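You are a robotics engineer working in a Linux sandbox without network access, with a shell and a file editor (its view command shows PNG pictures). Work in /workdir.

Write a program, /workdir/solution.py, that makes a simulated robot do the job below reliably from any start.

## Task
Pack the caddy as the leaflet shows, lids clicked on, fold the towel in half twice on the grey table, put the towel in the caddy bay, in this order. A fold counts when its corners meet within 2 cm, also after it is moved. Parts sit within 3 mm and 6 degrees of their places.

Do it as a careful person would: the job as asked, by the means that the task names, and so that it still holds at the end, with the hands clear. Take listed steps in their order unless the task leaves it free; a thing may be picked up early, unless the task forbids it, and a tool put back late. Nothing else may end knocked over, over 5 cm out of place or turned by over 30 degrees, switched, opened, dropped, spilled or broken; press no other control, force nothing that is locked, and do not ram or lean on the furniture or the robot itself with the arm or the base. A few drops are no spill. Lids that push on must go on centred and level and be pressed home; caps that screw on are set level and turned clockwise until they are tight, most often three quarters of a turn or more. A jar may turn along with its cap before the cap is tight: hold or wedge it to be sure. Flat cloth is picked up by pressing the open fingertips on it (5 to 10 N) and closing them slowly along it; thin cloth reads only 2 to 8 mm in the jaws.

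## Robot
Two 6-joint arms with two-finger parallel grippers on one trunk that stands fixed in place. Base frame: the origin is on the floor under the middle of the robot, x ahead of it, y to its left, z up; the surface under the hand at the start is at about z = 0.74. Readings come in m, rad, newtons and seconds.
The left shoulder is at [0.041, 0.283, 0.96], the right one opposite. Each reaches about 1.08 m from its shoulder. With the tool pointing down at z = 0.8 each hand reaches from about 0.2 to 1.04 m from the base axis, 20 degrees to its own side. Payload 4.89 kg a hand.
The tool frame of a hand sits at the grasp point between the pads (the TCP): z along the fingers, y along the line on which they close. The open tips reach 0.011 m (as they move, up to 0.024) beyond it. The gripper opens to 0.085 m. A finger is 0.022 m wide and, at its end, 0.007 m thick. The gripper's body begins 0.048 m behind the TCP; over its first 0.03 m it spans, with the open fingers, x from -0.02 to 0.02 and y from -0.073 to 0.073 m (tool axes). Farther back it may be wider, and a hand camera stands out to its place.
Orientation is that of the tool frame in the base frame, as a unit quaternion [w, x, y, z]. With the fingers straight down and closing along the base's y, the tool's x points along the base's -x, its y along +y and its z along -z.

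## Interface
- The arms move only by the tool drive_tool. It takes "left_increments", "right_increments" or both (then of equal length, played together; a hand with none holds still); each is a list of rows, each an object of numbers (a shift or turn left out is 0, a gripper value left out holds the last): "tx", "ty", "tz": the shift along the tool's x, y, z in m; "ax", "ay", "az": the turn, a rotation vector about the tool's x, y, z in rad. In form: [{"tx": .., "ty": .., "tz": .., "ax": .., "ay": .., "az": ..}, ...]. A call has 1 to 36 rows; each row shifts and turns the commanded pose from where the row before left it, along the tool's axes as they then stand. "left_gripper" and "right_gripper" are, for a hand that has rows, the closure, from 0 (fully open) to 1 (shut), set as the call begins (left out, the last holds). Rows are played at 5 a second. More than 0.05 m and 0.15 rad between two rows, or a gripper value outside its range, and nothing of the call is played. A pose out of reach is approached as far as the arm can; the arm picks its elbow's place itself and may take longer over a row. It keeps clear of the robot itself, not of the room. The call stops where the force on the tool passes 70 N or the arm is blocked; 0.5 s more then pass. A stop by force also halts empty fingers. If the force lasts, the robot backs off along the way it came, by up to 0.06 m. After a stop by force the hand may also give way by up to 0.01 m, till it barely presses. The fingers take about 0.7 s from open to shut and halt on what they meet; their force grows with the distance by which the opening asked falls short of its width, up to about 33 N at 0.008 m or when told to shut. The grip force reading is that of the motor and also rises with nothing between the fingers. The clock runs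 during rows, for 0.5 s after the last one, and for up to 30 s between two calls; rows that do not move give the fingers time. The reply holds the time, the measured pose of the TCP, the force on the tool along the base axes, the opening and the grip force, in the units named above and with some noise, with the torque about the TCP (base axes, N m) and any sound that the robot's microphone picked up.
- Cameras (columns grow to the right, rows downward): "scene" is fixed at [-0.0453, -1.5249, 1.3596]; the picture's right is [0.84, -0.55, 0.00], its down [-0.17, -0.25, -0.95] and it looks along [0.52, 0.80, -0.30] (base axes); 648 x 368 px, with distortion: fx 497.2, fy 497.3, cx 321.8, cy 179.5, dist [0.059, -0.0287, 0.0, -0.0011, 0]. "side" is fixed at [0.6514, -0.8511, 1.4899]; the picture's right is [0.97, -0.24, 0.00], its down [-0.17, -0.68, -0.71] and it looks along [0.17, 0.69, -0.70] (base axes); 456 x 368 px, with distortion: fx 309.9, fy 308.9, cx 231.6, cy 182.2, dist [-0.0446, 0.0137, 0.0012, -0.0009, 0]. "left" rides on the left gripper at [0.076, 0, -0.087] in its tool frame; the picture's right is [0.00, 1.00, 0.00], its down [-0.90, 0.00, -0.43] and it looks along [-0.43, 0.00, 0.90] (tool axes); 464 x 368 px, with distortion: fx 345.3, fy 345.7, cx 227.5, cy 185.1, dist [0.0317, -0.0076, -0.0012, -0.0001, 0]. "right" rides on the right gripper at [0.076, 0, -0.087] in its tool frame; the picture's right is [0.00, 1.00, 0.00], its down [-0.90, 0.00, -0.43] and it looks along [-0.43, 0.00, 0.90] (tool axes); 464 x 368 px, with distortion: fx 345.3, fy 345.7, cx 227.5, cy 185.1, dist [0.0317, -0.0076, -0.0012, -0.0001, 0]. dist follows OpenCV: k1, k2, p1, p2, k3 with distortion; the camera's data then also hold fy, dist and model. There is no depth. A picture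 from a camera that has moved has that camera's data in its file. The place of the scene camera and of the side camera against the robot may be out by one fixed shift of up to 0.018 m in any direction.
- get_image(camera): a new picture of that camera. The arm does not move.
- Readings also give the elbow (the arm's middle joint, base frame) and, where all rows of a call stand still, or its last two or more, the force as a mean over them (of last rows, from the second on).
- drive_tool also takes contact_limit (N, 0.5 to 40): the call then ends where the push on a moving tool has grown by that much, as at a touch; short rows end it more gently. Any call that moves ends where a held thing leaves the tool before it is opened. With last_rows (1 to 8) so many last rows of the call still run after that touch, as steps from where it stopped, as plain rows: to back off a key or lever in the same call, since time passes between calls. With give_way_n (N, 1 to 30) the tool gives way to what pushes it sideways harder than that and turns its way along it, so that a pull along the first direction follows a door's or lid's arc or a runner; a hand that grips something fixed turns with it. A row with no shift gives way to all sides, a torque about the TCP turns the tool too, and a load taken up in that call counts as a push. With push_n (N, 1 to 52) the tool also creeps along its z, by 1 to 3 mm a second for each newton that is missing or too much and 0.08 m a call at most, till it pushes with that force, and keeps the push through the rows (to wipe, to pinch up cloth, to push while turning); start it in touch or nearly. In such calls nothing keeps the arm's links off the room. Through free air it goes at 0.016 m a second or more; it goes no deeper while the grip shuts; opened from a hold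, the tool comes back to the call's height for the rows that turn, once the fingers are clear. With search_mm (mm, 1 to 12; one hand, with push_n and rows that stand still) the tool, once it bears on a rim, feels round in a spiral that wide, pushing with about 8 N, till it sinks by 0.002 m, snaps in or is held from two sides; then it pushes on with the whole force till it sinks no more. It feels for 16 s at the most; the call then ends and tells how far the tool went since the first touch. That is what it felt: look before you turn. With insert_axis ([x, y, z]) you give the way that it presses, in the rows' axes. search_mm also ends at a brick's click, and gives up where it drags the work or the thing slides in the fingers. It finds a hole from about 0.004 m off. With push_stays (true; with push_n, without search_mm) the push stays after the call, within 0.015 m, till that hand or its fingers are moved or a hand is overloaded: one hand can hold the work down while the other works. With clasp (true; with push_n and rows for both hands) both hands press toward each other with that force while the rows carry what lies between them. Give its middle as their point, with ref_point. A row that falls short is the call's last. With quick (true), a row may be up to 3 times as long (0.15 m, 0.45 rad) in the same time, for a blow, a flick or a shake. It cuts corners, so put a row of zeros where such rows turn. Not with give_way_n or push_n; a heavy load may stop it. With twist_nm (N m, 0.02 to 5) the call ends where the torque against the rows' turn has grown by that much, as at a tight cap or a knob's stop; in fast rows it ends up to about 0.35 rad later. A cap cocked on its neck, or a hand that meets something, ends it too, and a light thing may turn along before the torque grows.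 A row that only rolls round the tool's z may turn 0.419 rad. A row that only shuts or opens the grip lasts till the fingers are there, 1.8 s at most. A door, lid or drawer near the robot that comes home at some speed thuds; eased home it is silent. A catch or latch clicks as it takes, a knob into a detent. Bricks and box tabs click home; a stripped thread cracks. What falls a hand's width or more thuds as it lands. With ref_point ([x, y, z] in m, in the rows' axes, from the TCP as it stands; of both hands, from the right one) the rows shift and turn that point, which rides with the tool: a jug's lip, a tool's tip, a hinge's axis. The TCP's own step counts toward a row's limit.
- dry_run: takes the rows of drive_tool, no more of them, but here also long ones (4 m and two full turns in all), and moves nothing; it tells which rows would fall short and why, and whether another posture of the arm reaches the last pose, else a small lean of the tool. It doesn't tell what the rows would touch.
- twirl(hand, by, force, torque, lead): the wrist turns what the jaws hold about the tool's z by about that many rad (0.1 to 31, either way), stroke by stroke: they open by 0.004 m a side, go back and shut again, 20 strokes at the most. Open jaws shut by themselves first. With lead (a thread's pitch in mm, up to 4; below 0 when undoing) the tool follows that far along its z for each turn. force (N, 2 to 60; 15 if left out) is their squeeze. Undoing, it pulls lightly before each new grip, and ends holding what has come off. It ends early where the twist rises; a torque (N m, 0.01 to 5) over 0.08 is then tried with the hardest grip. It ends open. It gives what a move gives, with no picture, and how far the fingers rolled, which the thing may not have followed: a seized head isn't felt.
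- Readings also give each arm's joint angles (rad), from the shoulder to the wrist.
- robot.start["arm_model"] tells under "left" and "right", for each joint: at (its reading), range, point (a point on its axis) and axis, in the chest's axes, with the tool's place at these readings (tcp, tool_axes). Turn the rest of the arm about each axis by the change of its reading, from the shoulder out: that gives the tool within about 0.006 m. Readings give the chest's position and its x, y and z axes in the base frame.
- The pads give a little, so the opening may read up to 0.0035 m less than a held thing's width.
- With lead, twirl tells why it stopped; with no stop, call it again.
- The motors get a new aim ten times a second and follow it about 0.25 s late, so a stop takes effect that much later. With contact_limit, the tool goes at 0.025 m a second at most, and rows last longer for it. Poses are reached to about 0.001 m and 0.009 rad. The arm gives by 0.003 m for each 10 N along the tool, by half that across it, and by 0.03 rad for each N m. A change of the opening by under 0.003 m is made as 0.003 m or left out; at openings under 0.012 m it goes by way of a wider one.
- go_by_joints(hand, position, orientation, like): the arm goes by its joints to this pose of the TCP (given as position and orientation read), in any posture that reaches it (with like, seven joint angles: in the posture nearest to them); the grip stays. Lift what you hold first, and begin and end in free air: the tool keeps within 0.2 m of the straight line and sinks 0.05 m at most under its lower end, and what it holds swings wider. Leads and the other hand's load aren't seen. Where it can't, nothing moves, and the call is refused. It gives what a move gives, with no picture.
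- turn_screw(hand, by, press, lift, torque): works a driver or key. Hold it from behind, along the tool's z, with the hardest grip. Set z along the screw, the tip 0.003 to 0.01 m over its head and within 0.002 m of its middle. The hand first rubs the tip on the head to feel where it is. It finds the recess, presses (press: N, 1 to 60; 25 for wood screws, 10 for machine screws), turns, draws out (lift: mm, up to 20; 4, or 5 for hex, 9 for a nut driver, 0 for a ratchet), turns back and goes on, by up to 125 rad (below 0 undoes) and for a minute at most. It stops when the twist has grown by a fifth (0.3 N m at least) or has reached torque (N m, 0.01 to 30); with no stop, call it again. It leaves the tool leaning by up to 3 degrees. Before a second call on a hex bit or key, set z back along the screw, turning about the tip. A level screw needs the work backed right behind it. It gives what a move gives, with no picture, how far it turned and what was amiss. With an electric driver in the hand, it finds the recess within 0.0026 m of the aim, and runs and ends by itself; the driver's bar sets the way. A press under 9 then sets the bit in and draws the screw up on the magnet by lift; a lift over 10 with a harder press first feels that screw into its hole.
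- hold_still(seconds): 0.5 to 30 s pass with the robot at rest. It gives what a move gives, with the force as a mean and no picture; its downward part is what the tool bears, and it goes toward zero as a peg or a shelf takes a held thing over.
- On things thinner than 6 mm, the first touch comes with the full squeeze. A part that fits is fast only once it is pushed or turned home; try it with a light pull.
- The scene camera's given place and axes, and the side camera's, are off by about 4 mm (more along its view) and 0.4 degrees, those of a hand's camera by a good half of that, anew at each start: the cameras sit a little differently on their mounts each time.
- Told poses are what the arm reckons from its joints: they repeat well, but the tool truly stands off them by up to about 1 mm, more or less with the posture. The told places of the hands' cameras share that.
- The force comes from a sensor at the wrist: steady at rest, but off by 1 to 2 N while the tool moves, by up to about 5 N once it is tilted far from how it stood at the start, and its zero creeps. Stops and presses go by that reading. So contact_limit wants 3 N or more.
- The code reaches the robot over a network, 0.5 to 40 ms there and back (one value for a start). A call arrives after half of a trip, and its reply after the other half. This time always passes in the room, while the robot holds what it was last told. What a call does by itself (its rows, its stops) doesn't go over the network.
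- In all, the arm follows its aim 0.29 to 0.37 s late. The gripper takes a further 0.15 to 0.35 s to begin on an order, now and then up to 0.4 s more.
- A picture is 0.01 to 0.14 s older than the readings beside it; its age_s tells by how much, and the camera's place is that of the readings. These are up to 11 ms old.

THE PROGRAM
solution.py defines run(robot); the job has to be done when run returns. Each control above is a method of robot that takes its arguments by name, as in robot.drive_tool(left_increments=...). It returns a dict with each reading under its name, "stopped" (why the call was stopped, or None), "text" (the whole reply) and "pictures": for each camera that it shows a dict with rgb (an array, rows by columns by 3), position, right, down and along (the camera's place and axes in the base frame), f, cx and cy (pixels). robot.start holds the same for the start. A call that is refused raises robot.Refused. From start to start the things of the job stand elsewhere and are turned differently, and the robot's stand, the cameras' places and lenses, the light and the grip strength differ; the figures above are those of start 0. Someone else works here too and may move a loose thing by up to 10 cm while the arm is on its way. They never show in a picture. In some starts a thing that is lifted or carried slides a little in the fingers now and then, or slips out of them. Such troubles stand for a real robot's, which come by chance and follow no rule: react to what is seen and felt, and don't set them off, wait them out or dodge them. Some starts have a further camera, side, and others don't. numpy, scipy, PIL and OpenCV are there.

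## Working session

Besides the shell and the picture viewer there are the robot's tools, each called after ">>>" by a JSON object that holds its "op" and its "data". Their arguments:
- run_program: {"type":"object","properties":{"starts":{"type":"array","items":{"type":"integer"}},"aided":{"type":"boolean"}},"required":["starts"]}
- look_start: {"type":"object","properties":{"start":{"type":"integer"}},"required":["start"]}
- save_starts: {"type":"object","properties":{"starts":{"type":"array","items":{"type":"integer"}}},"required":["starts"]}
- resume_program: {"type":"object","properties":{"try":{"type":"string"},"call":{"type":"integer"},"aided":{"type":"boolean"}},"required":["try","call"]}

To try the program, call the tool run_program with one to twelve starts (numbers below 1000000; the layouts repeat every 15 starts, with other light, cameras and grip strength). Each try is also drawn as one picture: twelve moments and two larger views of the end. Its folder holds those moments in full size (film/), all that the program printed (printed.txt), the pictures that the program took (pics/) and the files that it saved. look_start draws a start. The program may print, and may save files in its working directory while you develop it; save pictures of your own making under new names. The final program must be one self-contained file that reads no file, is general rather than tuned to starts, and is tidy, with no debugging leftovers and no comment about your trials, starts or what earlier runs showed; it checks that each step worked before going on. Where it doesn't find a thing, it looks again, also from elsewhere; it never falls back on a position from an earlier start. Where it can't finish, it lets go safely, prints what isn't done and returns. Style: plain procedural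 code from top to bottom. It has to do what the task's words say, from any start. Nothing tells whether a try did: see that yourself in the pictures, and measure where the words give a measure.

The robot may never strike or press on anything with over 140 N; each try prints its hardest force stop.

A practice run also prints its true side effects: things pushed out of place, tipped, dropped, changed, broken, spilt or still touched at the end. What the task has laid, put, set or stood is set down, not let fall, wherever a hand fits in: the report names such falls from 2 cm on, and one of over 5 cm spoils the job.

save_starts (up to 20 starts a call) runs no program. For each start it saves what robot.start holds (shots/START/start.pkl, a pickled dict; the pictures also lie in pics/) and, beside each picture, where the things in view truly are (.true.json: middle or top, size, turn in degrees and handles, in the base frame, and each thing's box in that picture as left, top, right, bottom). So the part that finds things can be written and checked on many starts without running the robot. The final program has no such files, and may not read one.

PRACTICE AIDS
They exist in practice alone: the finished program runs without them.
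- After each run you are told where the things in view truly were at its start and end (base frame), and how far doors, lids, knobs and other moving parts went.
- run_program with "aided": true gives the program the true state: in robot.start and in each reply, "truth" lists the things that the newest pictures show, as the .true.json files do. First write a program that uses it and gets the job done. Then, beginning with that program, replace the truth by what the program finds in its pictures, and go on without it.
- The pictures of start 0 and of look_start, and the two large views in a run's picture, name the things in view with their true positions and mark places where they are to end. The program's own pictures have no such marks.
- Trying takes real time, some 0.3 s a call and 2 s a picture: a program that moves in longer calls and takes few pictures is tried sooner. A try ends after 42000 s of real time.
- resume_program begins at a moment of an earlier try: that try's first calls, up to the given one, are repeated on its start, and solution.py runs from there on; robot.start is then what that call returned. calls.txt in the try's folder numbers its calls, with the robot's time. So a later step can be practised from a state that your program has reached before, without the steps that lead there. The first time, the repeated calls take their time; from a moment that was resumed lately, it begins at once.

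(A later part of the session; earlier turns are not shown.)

```bash
cd /workdir && cat src/d_pack.py
```

```text
# ---------------------------------------------------------------- keeping clear

def slot(y):
    """The place of a divider in the caddy's row."""
    return np.array([*placed(state["caddy"], (ROW_X, y)), state["caddy"][2]])


def filled_slots():
    return [slot(y) for y in state["filled"]]


def obstacles(without=None):
    """What stands on the table, as rounded upright blocks: x, y, heading, half sides, rounding, top."""
    caddy, rack, leaflet = state["caddy"], state["rack"], state["leaflet"]
    parts = [(-0.0945, 0.0, 0.002, 0.1375, BAY_TOP), (0.0, 0.136, 0.096, 0.002, BAY_TOP),
             (0.0, -0.136, 0.096, 0.002, BAY_TOP), (*POCKET, 0.039, 0.03, TABLE + 0.0125)]
    for side in (-1, 1):
        parts += [(ROW_X + side * 0.034, 0.0, 0.002, 0.1375, ROW_TOP), (ROW_X, side * 0.136, 0.0355, 0.002, ROW_TOP)]
    blocks = [(*placed(caddy, part[:2]), caddy[2], *part[2:4], 0.0, part[4]) for part in parts]
    blocks += [(*place, 0.028, 0.0015, 0.0, CADDY_FLOOR + DIVIDER_HEIGHT) for place in state["racked"] + filled_slots()]
    blocks.append((*rack, 0.02, 0.047, 0.0, RACK_TOP))
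    blocks += [(*placed(leaflet, (0.1 + behind, 0.0)), leaflet[2], 0.1, 0.25, 0.0, TABLE + height)
               for behind, height in ((0.0, 0.03), (0.02, 0.1), (0.05, 0.3))]
    blocks += [(*place, *SIZES[thing[0]][:3], ground(place) + SIZES[thing[0]][3])
               for thing, place in state["loose"].items() if thing != without]
    for kind, colour in state["stowed"]:
        if kind in ("bottle", "lid"):
            radius, top = (0.028, CADDY_FLOOR + BOTTLE_HEIGHT) if kind == "bottle" else (0.02, LID_SEAT + SPOUT_TOP)
            blocks.append((*compartment(colour), 0.0, 0.0, radius, top))
    blocks += [(*point, 0.0, 0.0, 0.0, 0.02, TABLE + 0.05) for point in state["towel"]]
    return np.array(blocks)


def beside(blocks, points):
    """How far each point is from each block, seen from above."""
    offsets = points[..., None, :2] - blocks[:, :2]
    sides = np.stack([(offsets * heading(blocks[:, 2] + turn).T).sum(-1) for turn in (0.0, np.pi / 2)], -1)
    return length(np.maximum(np.abs(sides) - blocks[:, 3:5], 0.0)) - blocks[:, 5]


def off_table(points):
    """How far points are above the table or before its edge."""
    return np.maximum(points[:, 2] - TABLE, state["edge"] - points[:, 0])


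def hand_balls(opening):
    """The hand as balls (x, y, z, radius) in the tool frame; the last eight are the fingertips."""
    tip = tip_reach(opening)
    balls = [(0.0, 0.0, -0.09, 0.042), (0.0, 0.0, -0.14, 0.045), (0.0, 0.0, -0.19, 0.05), (0.0, 0.0, -0.242, 0.06),
             (0.082, 0.0, -0.095, 0.028), (0.045, 0.0, -0.115, 0.02)]
    for side in (-1, 1):
        balls += [(0.0, side * 0.05, -0.063, 0.023), (0.0, side * (opening / 4 + 0.031), -0.036, 0.017),
                  (0.0, side * (opening / 2 + 0.01), tip - 0.032, 0.013)]
    balls += [(x, side * (opening / 2 + 0.0035), tip - z, 0.005) for side in (-1, 1) for x in (-0.007, 0.007)
              for z in (0.004, 0.016)]
    return np.array(balls)


def clearance(blocks, hand, pose, opening):
    """The least room between the hand with its wrist and the things or the table."""
    balls = hand_balls(opening)
    points = np.vstack([wrist_joints(hand, pose)[1:], pose[:3] + balls[:, :3] @ tool_axes(pose).T])
    radii = np.array([0.06, 0.06, *balls[:, 3]])
    level, above = beside(blocks, points), points[:, 2:] - blocks[:, 6]
    apart = np.where((level > 0) & (above > 0), np.hypot(level, above), np.maximum(level, above)).min(1)
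    return min((apart - radii).min(), (off_table(points) - radii)[:-8].min())


def least_heights(poses, margin):
    """How high the TCP has to be at each pose to pass over everything, also if the load sags in the fingers."""
    held = state["held"]
    blocks, own = obstacles(held["thing"]), hand_balls(held["width"])[:-4]
    blocks, balls = blocks[beside(blocks, poses).min(0) < 0.25], np.vstack([own, held["load"]])
    offsets = balls[:, :3] @ np.swapaxes(tool_axes(poses), 1, 2)
    near = beside(blocks, poses[:, None, :3] + offsets) < balls[:, 3:] + margin
    under = np.r_[own[:, 3] - 0.015, np.zeros(len(held["load"]))] - offsets[..., 2]
    return (np.where(near, blocks[:, 6] + 0.03, 0.0).max(-1, initial=TABLE + 0.021) + under).max(-1)


def grips(hand, width):
    """Whether the fingers have halted on something of this width."""
    return max(width - 0.006, 0.0005) < reading(hand, "opening") < width + 0.006


def carry(goal):
    """Take what a hand holds to a pose: low over the table, and round the things rather than over them."""
    hand = state["held"]["hand"]
    start = pose_of(hand)

    def poses_at(points):
        gone, left = length(points - start[:2]), length(points - goal[:2])
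        poses = start + np.outer(gone / (gone + left + 1e-9), goal - start)
        poses[:, :2] = points
        return poses

    grid = plan_grid((start + goal) / 2, *(np.abs(goal - start)[:2] / 2 + 0.16), 0.01)
    points = grid.reshape(-1, 2)
    heights = np.concatenate([least_heights(poses_at(line), 0.02) for line in grid])
    too_far = length(points - PAN_AXIS[hand][:2]) - length(np.array([start, goal])[:, :2] - PAN_AXIS[hand][:2]).max()
    toll = 40 * (heights - heights.min()) + 100 * np.maximum(too_far, 0) + 100 * np.maximum(0.66 - points[:, 0], 0)
    first, last = (np.argmin(length(points - pose[:2])) for pose in (start, goal))
    links = cKDTree(points).query_pairs(0.015, output_type="ndarray").T
    costs = length(points[links[0]] - points[links[1]]) * (1 + toll[links].mean(0))
    onward = dijkstra(coo_matrix((costs, links), shape=(len(points),) * 2), False, last, True)[1]
    way = [first]
    while way[-1] != last:
        way.append(onward[way[-1]])
    way = np.array([start[:2]] * 3 + list(points[way[1:-1]]) + [goal[:2]] * 3)
    poses = poses_at(np.vstack([start[:2], uniform_filter1d(way, 5, axis=0, mode="nearest")[1:-1], goal[:2]]))
    heights = maximum_filter1d(least_heights(poses, 0.008), 3)
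    heights[-1] = max(heights[-1], goal[2])
    apart = length(poses[:, None, :2] - poses[:, :2])
    poses[:, 2] = (heights - 2 * apart).max(1)
    step = 0.016 if state["held"]["thing"][0] == "bottle" else 0.03
    move(hand, *(within_reach(hand, pose, 0.004) for pose in [*poses[:-1:2], poses[-1]]), step=step, rest=1)
    if not grips(hand, state["held"]["width"]):
        note_slip()


def travel(hand, goal, height=0.96, **options):
    """Take an empty hand to a pose by way of a height at which it clears everything."""
    here = pose_of(hand)
    ways = [within_reach(hand, at_height(pose, height)) for pose in (here, goal) if pose[2] < height - 0.005]
    move(hand, *ways, goal, **options)


def overview_pose(hand):
    return pose_at((0.62, 0.30, 1.2), -35 * DEGREE, 5 * DEGREE) if hand == "left" else pose_at((0.7, -0.4, 1.2))


# ---------------------------------------------------------------- taking stock

def lookouts():
    """Poses from which the right hand's camera sees the table, part by part."""
    return [pose_at((x, y, z), yaw * DEGREE, tilt * DEGREE) for x, y, z, yaw, tilt in (
        (0.70, -0.45, 1.2, 0, 0), (0.74, -0.16, 1.18, 0, 10), (0.72, -0.66, 1.18, 0, 5), (0.84, -0.3, 1.1, 20, 10),
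        (0.66, -0.08, 1.15, 35, 10), (0.92, -0.45, 1.05, -90, 0), (0.92, -0.45, 1.05, 90, 0), (0.6, -0.35, 1.25, 0, -10))]


def view_from(pose):
    travel("right", within_reach("right", pose), rest=2, opening=FULL_OPENING)
    return look("right")


def search_for(name, finder, first=()):
    """Look from one pose after another until the finder makes out its thing."""
    for pose in [*first, *lookouts()]:
        found = finder(view_from(pose))
        if found is not None:
            return found
    raise Trouble(f"can't find the {name}")


def above_caddy(yaw=0.0):
    middle = placed(state["caddy"], (0.04, -0.01))
    return pose_at((*(middle - 0.04 * heading(yaw)), 1.1), yaw)


def calibrate():
    """See the caddy from three sides and from close by, and learn from it how the right camera sits."""
    views = []
    for pose in (above_caddy(np.pi / 2), above_caddy(), above_caddy(-np.pi / 2),
                 pose_at((*placed(state["caddy"], (0.1, 0.0)), 0.97), -np.pi / 2),
                 pose_at((*placed(state["caddy"], (0.1, 0.0)), 0.97), state["caddy"][2])):
        move("right", pose, rest=2)
        views.append(look("right"))
    place, _, share = fit(views, caddy_shape(), "blue", state["caddy"], (12, 6, 3, 2), "xyhm")
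    if share < 0.6:
        state["mount"]["right"] = np.zeros(6)
        raise Trouble("the views of the caddy don't agree")
    state["caddy"] = place
    state["edge"] = np.mean([find_table_edge(view) for view in (views[0], views[2])])


def track_caddy(view):
    """Make sure, as far as a view shows it, that the caddy stands where it was; a good view measures it anew."""
    view = caddy_only(view)
    view["clear"] = view["clear"] * (cv2.GaussianBlur(view["grey"], (0, 0), 3) > 30)
    shown = len(outline(view, caddy_shape(), state["caddy"])[0])
    place, _, share = fit([view], caddy_shape(), "blue", state["caddy"], (8, 4, 2.5))
    note("track", place - state["caddy"], shown, share)
    if shown > 30 and share < 0.25:
        raise Trouble("the caddy isn't where it was seen")
    if shown > 45 and share > 0.75:
        state["caddy"] = place


def refind_caddy():
    state["caddy"] = search_for("caddy", find_caddy, [above_caddy()])


def locate(things):
    """Look over the table until the things are seen, noting all that lies about; gives those that were."""
    views, seen = [look("left")], set()
    towel = find_towel(views[0], 0.025)
    if towel is not None:
        state["towel"] = towel
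    for pose in lookouts()[1:]:
        views = [view_from(pose), *views[-2:]]
        for thing in [*BOTTLES, *LIDS, WATCH]:
            if thing not in state["stowed"] | seen and thing not in state["fallen"]:
                place = find_watch(views[0]) if thing == WATCH else find_round(views, *thing)
                if place is not None:
                    state["loose"][thing] = place
                    seen.add(thing)
        if seen.issuperset(things) and state["stowed"].union(state["loose"]).issuperset([*BOTTLES, *LIDS, WATCH]):
            break
    return [thing for thing in things if thing in seen]


# ---------------------------------------------------------------- dividers

def holding_divider(place, above=0.0):
    """The pose of the hand that holds an upright divider by its faces."""
    tilt = state["held"]["tilt"] if state["held"] else 15 * DEGREE
    return tips_at((*place[:2], CADDY_FLOOR + DIVIDER_HEIGHT - DIVIDER_GRIP + above), place[2], tilt, 0.003)


def racked_dividers():
    rack = state["rack"]
    side_view = pose_at((*placed(rack, (-0.02, 0.0)), 0.94), rack[2] - np.pi / 2)
    return find_dividers(view_from(side_view), rack)


def pick_divider(place):
    """Take a divider out of the rack and lift it clear of the others; False if it doesn't stand right in its groove."""
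    grasp = holding_divider(place)
    move("right", within_reach("right", at_height(grasp, 0.94)), raised(grasp, 0.04), opening=0.02, rest=1)
    again, _, share = fit([look("right")], divider_shape(CADDY_FLOOR), "light", place, (4, 2.5), "y")
    if share < 0.35 or length(again[:2] - place[:2]) > 0.002:
        state["fallen"][DIVIDER] = place
        return False
    if feel("right", grasp, 6.0):
        raise Trouble("the fingers met something over the rack")
    settle("right", grasp)
    if not 0.0005 < set_jaws("right", 0.0) < 0.006:
        set_jaws("right", 0.02)
        raise Trouble("missed the divider")
    state["held"] = {"hand": "right", "thing": DIVIDER, "opening": 0.016, "tilt": 15 * DEGREE, "groove": place}
    move("right", raised(grasp, 0.03), within_reach("right", raised(grasp, 0.088), 0.004), step=0.02)
    return True


def lower_divider(seat, rim):
    """Feel the held divider into the slot at a place, whose rim has this height, and let it go there."""
    entry = rim - CADDY_FLOOR
    for aside in ((0, 0), (-2, 0), (2, 0), (-4, 0), (4, 0), (0, -1.7), (0, 1.7), (-6, 0), (6, 0)):
        place = (*placed(seat, np.array(aside) / 1000), seat[2])
        move("right", at_height(pose_of("right"), holding_divider(place, entry + 0.008)[2]),
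             holding_divider(place, entry + 0.008), rest=1)
        settle("right", holding_divider(place, entry + 0.008))
        feel("right", holding_divider(place, entry - 0.012), 6.0, 0.002)
        note("divider at", aside, (pose_of("right") - holding_divider(seat, entry))[:3] * 1000, reading("right", "force"))
        if pose_of("right")[2] < holding_divider(place, entry - 0.0045)[2]:
            break
    else:
        raise Trouble("the divider doesn't enter its slot")
    feel("right", holding_divider(place, -0.006), 10.0, 0.005)
    if pose_of("right")[2] > holding_divider(seat, 0.0015)[2]:
        wait(["right"], 10, push_n=20, insert_axis=[float(value) for value in -tool_axes(pose_of("right"))[2]])
    short = pose_of("right")[2] - holding_divider(seat)[2]
    note("divider short", short, reading("right", "force"))
    if short > entry - 0.012:
        raise Trouble("the divider sticks in its slot")
    release()
    move("right", at_height(pose_of("right"), 0.87))
    return short


def press_divider(seat):
    """Press a divider home with the shut fingers on its top; True if it is down."""
    top = tips_at((*seat[:2], CADDY_FLOOR + DIVIDER_HEIGHT), seat[2], 0.0, 0.0)
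    move("right", raised(top, 0.06), opening=0.0, rest=3)
    feel("right", raised(top, -0.006), 8.0, 0.004)
    note("divider top", pose_of("right")[2] - top[2])
    for push in (20, 35):
        if pose_of("right")[2] > top[2] + 0.0015:
            wait(["right"], 10, push_n=push)
    down = pose_of("right")[2] < top[2] + 0.002
    move("right", raised(top, 0.06))
    return down


# ---------------------------------------------------------------- picking up and setting down

def in_tool(pose, lie):
    """A lie as seen from the tool frame of a pose: the grip."""
    return np.linalg.inv(lie_of(tool_axes(pose), pose[:3])) @ lie


def tilt_in(grip):
    """The tilt of a hand with this grip when the thing is upright."""
    return np.arctan2(-grip[0, 2], -grip[2, 2])


def grasp_for(thing, place, yaw, tilt):
    """The pose that grasps a thing, the opening to come with and the width to be found."""
    point = place[:2]
    if thing[0] == "bottle":
        width = LID_WIDTH if ("lid", thing[1]) in state["stowed"] else NECK
        opening = 0.06
        ahead, z = 0.009 * np.sin(tilt), 0.127 + 0.009 * np.sin(tilt) ** 2
    elif thing[0] == "lid":
        opening, width = 0.066, LID_WIDTH
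        ahead, z = 0.012 * np.sin(tilt), 0.003 + 0.011 * abs(np.sin(tilt))
    else:
        across = abs(wrapped(yaw - place[2], np.pi)) < np.pi / 4
        opening, width = (0.066, WATCH_WIDTH) if across else (0.078, WATCH_LENGTH)
        ahead, z = 0.0, 0.003 + 0.011 * abs(np.sin(tilt)) if across or tilt else 0.0145
< truncated lines 310-315 >
...   place, blocks, plans = state["loose"][thing], obstacles(thing), []
    for hand in HANDS:
        outward = outward_yaw(hand, place)
        if thing == WATCH:
            ways = [(wrapped(place[2] + k * np.pi / 2), tilt) for k in range(4) for tilt in range(-48, 49, 8)]
        else:
            ways = [(outward + turn * DEGREE, tilt) for turn in range(-90, 91, 15)
                    for tilt in (0, 8, 16, 24, 32, 40, 44, 48, 52, 56, 60)]
            ways += [(outward + turn * DEGREE, -tilt) for turn in (-155, 155) for tilt in range(24, 61, 4)]
        for yaw, tilt in ways:
            pose, opening, width = grasp_for(thing, place, yaw, tilt * DEGREE)
            spare = min(spare_reach(hand, pose), spare_reach(hand, backed(pose, 0.045)))
            if spare < 0.005 or abs(yaw) > 170 * DEGREE:
                continue
            room = min(clearance(blocks, hand, backed(pose, back), opening) for back in (0.0, 0.025, 0.05))
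            direct = hand == "right" and (0 <= tilt <= 40 if thing[0] == "bottle" else tilt == 0 and width != WATCH_WIDTH)
            cost = (abs(tilt) + 10 * abs(yaw - outward) + 100 * (not direct) + 2000 * max(0.0, 0.016 - spare)
                    + 3000 * max(0.0, 0.015 - room) + 40000 * max(0.0, 0.004 - room))
            plans.append((cost, hand, yaw, tilt * DEGREE, direct))
    return min(plans, default=(np.inf, None, 0.0, 0.0, False))


def sight(view, thing):
    """A thing's place from close by, or None if it isn't about where it was."""
    place = state["loose"][thing]
    if thing == WATCH:
        fitted, _, share = fit([view], display_shape(ground(place)), "light", place, (12, 6, 2.5))
        found = find_watch(view, ground(place))
        return found if share < 0.7 or found is not None and length((found - fitted)[:2]) < 0.03 else fitted
    fitted, _, share = fit([view], round_part(thing[0], ground(place)), thing[1], place, (24, 10, 4, 2.5),
                           "xy" if view["hand"] == "right" else "xyz")
    return fitted if share > 0.22 else find_round([view], *thing)


def take_hold(hand, thing, lie, grasp, opening, width):
    """Come up to a thing from close by and grip it."""
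    move(hand, backed(grasp, 0.035), opening=opening)
    if feel(hand, grasp, 5.0, 0.005) and length((pose_of(hand) - grasp)[:3]) > 0.003:
        move(hand, backed(grasp, 0.045))
        raise Trouble(f"the fingers met something at the {name_of(thing)}")
    settle(hand, grasp)
    set_jaws(hand, width - 0.008)
    if not grips(hand, width):
        set_jaws(hand, opening)
        move(hand, backed(grasp, 0.045))
        raise Trouble(f"missed the {name_of(thing)}")
    grip = in_tool(grasp, lie)
    corners = lying_points(grip, corners_of(thing[0]))
    load = np.vstack([corners, (corners + grip[:3, 3]) / 2])[::1 + (len(corners) > 20)]
    state["held"] = {"hand": hand, "thing": thing, "width": width, "opening": opening, "grip": grip, "tilt": tilt_in(grip),
                     "load": np.c_[load, np.full(len(load), 0.003)]}


def upright_lie(thing, place):
    return lie_of(Rotation.from_euler("z", place[2]).as_matrix(), (*place[:2], ground(place) + MIDDLE[thing[0]]))


def close_on(hand, thing, place, yaw, tilt, opening=None):
    """Grip a thing that stands at a place."""
    grasp, usual, width = grasp_for(thing, place, yaw, tilt)
    take_hold(hand, thing, upright_lie(thing, place), grasp, opening or usual, width)
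    state["held"]["turn"] = wrapped(yaw - place[2])


def make_way(hand):
    """Take the other hand out of this one's way."""
    other = HANDS[hand == "left"]
    if length((pose_of(other) - overview_pose(other))[:3]) > 0.01:
        travel(other, overview_pose(other))


def pick(thing):
    """Grasp a thing; True if it can go into the caddy in that grip."""
    for _ in range(4):
        _, hand, yaw, tilt, direct = plan_grasp(thing)
        if hand is None:
            raise Trouble(f"the {name_of(thing)} is out of reach")
        make_way(hand)
        travel(hand, backed(grasp_for(thing, state["loose"][thing], yaw, tilt)[0], 0.045), opening=0.08, rest=1)
        place = sight(look(hand), thing)
        if place is None:
            raise Trouble(f"the {name_of(thing)} isn't where it was seen")
        change, state["loose"][thing] = place - state["loose"][thing], place
        if length(change[:2]) < 0.012 and abs(wrapped(change[2])) < 0.15:
            close_on(hand, thing, place, yaw + wrapped(change[2]), tilt)
            return direct
    raise Trouble(f"the {name_of(thing)} doesn't stay in place")


def release(opening=None):
    held, state["held"] = state["held"], None
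    set_jaws(held["hand"], opening or held["opening"])
    state["loose"].pop(held["thing"], None)
    state["fallen"].pop(held["thing"], None)


def lowering(thing, grip, opening):
    """The pose that sets a gripped thing on the table at the origin, as nearly upright as the hand can lean there.

    A divider is laid flat. Also gives the angle by which the thing is still off.
    """
    up = POINTING_DOWN @ (grip[:3, 1] * np.copysign(1, -grip[2, 1]) if thing == DIVIDER else grip[:3, 2])
    needed = np.arctan2(length(up[:2]), up[2])
    balls, corners = hand_balls(opening), lying_points(grip, corners_of(thing[0]))
    for lean in np.arange(min(needed, 70 * DEGREE), -1e-6, -4 * DEGREE):
        pose = np.array([0.0, 0.0, 0.0, *(lean * unit(up[:2])), 0.0])
        axes = tool_axes(pose)
        lows = balls[:, :3] @ axes[2] - balls[:, 3]
        lowest = min((corners @ axes[2]).min(), lows[-8:].min())
        if lows[:-8].min() > lowest + 0.002:
            break
    return shifted(pose, (*(-axes[:2] @ grip[:3, 3]), TABLE - lowest)), needed - lean


def free_places(thing, lie, flat):
    """Places to set down a thing that has this lie at heading zero, those with the most room first.

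    A flat divider goes to the table's edge with its top standing out, where it can be taken by its faces.
    """
    hand = state["held"]["hand"]
    here, turns = pose_of(hand), np.array([0, 30, -30, 60, -60, 90, -90, 120, -120]) * DEGREE
    spots = plan_grid((0.78, state["rack"][1] + 0.15), 0.1, 0.45, 0.01).reshape(-1, 2)
    if thing == DIVIDER and flat:
        spots = np.array([(state["edge"] + 0.008, y) for y in np.arange(-0.02, 0.2, 0.01)])
        yaw = np.clip(wrapped(np.pi - bearing(lie[:, 2]) - 0.5) + 0.5, -170 * DEGREE, 170 * DEGREE)
    room = np.minimum(beside(obstacles(thing), spots).min(1), 0.085)
    cost = 0.05 * (length(spots - state["caddy"][:2]) + np.abs(length(spots - here[:2]) - 0.08)) - room
    for spot in spots[np.argsort(cost)[:400]]:
        outward = outward_yaw(hand, spot)
        for turned in [yaw] if thing == DIVIDER and flat else [here[5] + outward - outward_yaw(hand, here), *(outward + turns)]:
            yield np.array([*spot, np.clip(turned, -170 * DEGREE, 170 * DEGREE)])


def put_down():
    """Set what a hand holds on a free spot where the right hand can take it again."""
    hand, thing, grip, opening = (state["held"][key] for key in ("hand", "thing", "grip", "opening"))
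    blocks, (low, off) = obstacles(thing), lowering(thing, grip, opening)
    lie = lie_of(tool_axes(low), low[:3]) @ grip
    blocks[:, 6] += 0.014
    for place in free_places(thing, lie, off < 0.1):
        pose = np.array([*placed(place, low[:3]), *placed((0.0, 0.0, place[2]), low[3:5]), place[2]])
        pose = raised(pose, ground(place) - TABLE)
        if (spare_reach("right", pose_at((*place[:2], lie[2, 3] + 0.1))) > 0.025
                and min(spare_reach(hand, raised(pose, up)) for up in (0.0, 0.1)) > 0.01
                and min(clearance(blocks, hand, backed(pose, back), opening) for back in (0.0, 0.05)) > 0.001):
            break
    else:
        raise Trouble("no free spot on the table")
    carry(raised(pose, 0.012))
    feel(hand, raised(pose, -0.015), 4.0)
    doubtful = thing in state["fallen"]
    release()
    state["fallen" if doubtful else "loose"][thing] = np.array([*place[:2], wrapped(place[2] + bearing(lie[:, 0])) * (thing == WATCH)])
    move(hand, backed(pose_of(hand), 0.05), step=0.02)


def fetch(thing):
    """End with the thing in the right hand, in a grip that suits the caddy."""
    for _ in range(3):
        if pick(thing):
            return
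        put_down()
    raise Trouble(f"no good grip on the {name_of(thing)}")


# ---------------------------------------------------------------- bottles, lids and stopwatch

def bottle_offset(view, colour):
    """How far a bottle stands from the middle of its compartment."""
    shape = bottle_shape(CADDY_FLOOR)[-4:]
    if ("lid", colour) in state["stowed"]:
        shape = bottle_shape(CADDY_FLOOR)[7:-2] + lid_shape(LID_SEAT)
    place, _, share = fit([view], shape, colour, compartment(colour), (14, 5, 2.5), "xy")
    note("bottle off", colour, relative(compartment(colour), place), share)
    return relative(compartment(colour), place) * (share > 0.25)


def shift_bottle(colour, off, aim, yaw, tilt):
    """Slide a bottle that stands off the middle of its compartment to where it is aimed."""
    thing = ("bottle", colour)
    close_on("right", thing, compartment(colour, off), yaw, tilt, 0.062 if ("lid", colour) in state["stowed"] else 0.056)
    goal = grasp_for(thing, compartment(colour, aim), yaw, tilt)[0]
    move("right", raised(pose_of("right"), 0.0015), raised(goal, 0.0015), rest=1)
    settle("right", raised(goal, 0.0015))
    feel("right", raised(goal, -0.004), 4.0, 0.002)
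    release()
    move("right", backed(goal, 0.045), rest=1)


def stow_bottle(colour):
    thing = ("bottle", colour)
    fetch(thing)
    tilt = state["held"]["tilt"]

    def standing(above=0.0):
        return raised(grasp_for(thing, compartment(colour), state["caddy"][2], tilt)[0], above)

    carry(standing(0.088))
    track_caddy(look("right"))
    move("right", standing(0.086))
    feel("right", standing(-0.008), 4.0, 0.005)
    note("bottle short", pose_of("right")[2] - standing()[2], reading("right", "force"))
    if pose_of("right")[2] > standing(0.015)[2]:
        move("right", standing(0.088), step=0.02)
        raise Trouble("the bottle doesn't go into its compartment")
    release(0.054)
    state["stowed"].add(thing)
    move("right", backed(standing(), 0.045), rest=1)
    off = state["mouth"][colour] = bottle_offset(look("right"), colour)
    if length(off) > 0.0022:
        shift_bottle(colour, off, -0.3 * off, state["caddy"][2], tilt)
        state["mouth"][colour] = bottle_offset(look("right"), colour)


def centre_bottles():
    """Measure the closed bottles against the caddy, and slide those that have strayed to the middle."""
    aims = {}
    for last in (False, False, False, True):
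        view = view_from(above_caddy())
        track_caddy(view)
        offsets = {colour: bottle_offset(view, colour) for colour in COLOURS}
        strayed = [colour for colour in COLOURS if length(offsets[colour]) > 0.0017]
        if last or not strayed:
            return
        for colour in strayed:
            aims[colour] = aims[colour] - 0.7 * offsets[colour] if colour in aims else np.zeros(2)
            yaw = state["caddy"][2] - np.pi / 2
            move("right", raised(grasp_for(("bottle", colour), compartment(colour), yaw, 0.0)[0], 0.07))
            shift_bottle(colour, offsets[colour], aims[colour], yaw, 0.0)


def press_lid(mouth):
    """Press a lid home with a fingertip on either side of its spout."""
    top = tips_at((*mouth[:2], LID_SEAT + LID_HEIGHT), mouth[2], 0.0, 0.024)
    move("right", raised(top, 0.01))
    set_jaws("right", 0.024)
    feel("right", raised(top, -0.006), 5.0, 0.002)
    note("lid top", pose_of("right")[2] - top[2], reading("right", "force"))
    for push in (25, 40, 52, 52):
        if "snap" not in state["heard"]:
            wait(["right"], 8, push_n=push)
            note("lid press", push, pose_of("right")[2] - top[2], reading("right", "force"))
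    home = "snap" in state["heard"] or pose_of("right")[2] < top[2] + 0.0008
    follow({"right": [raised(top, 0.03)]}, openings={"right": 0.03})
    move("right", raised(top, 0.035))
    return home


def click_lid(colour):
    thing = ("lid", colour)
    fetch(thing)

    def on_bottle(above=0.0):
        mouth = compartment(colour, state["mouth"][colour])
        return raised(grasp_for(thing, mouth, mouth[2], 0.0)[0], BOTTLE_HEIGHT + above)

    carry(on_bottle(0.02))
    track_caddy(look("right"))
    move("right", on_bottle(0.008), rest=1)
    settle("right", on_bottle(0.008))
    state["heard"] = ""
    feel("right", on_bottle(-0.018), 6.0, 0.002)
    note("lid touch", pose_of("right")[2] - on_bottle()[2], reading("right", "force"))
    wait(["right"], 6, push_n=16)
    note("lid push", pose_of("right")[2] - on_bottle()[2], reading("right", "force"))
    if not on_bottle(-0.022)[2] < pose_of("right")[2] < on_bottle(-0.005)[2]:
        move("right", on_bottle(0.02), step=0.01)
        raise Trouble("the lid doesn't go onto its bottle")
    release(0.054)
    state["stowed"].add(thing)
    if "snap" not in state["heard"] and not press_lid(compartment(colour, state["mouth"][colour])):
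        print("Not done: no click from the", name_of(thing))


def stow_watch():
    fetch(WATCH)
    turn = state["held"]["turn"]

    def pocket(aside=0.0):
        return np.array([*placed(state["caddy"], np.add(POCKET, (0.0, aside))), state["caddy"][2]])

    def lying(above=0.0, aside=0.0):
        return raised(grasp_for(WATCH, pocket(aside), pocket()[2] + turn, 0.0)[0], above)

    carry(lying(0.05, -0.006))
    meant, foot = pocket(-0.006), CADDY_FLOOR + pose_of("right")[2] - lying()[2]
    place, _, share = fit([look("right")], display_shape(foot), "light", meant, (12, 6, 2.5))
    note("watch in hand", place - meant, share)
    off = np.array([*(meant - place)[:2], 0.0, 0.0, 0.0, meant[2] - place[2]]) * (share > 0.6)
    if not feel("right", lying(0.016, -0.006) + off, 4.0):
        for aside in (0.0, -0.0015, 0.0015):
            move("right", lying(0.016, aside) + off, rest=1)
            settle("right", lying(0.016, aside) + off)
            feel("right", lying(-0.006, aside) + off, 4.0, 0.003)
            note("watch short", aside, pose_of("right")[2] - lying()[2], reading("right", "force"))
            if pose_of("right")[2] < lying(0.004)[2]:
                break
    if pose_of("right")[2] > lying(0.006)[2]:
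        move("right", lying(0.05, -0.006), step=0.02)
        raise Trouble("the stopwatch doesn't go into its pocket")
    release()
    move("right", lying(0.06), rest=1)
    state["loose"][WATCH] = pocket()
    place = sight(look("right"), WATCH)
    track_caddy(view_from(above_caddy()))
    note("watch off", None if place is None else place - pocket())
    if place is None or length((place - pocket())[:2]) > 0.0025 or abs(wrapped(place[2] - pocket()[2])) > 5 * DEGREE:
        state["fallen"][WATCH] = pocket()
        raise Trouble("the stopwatch doesn't lie right in its pocket")
    state["stowed"].add(WATCH)
```

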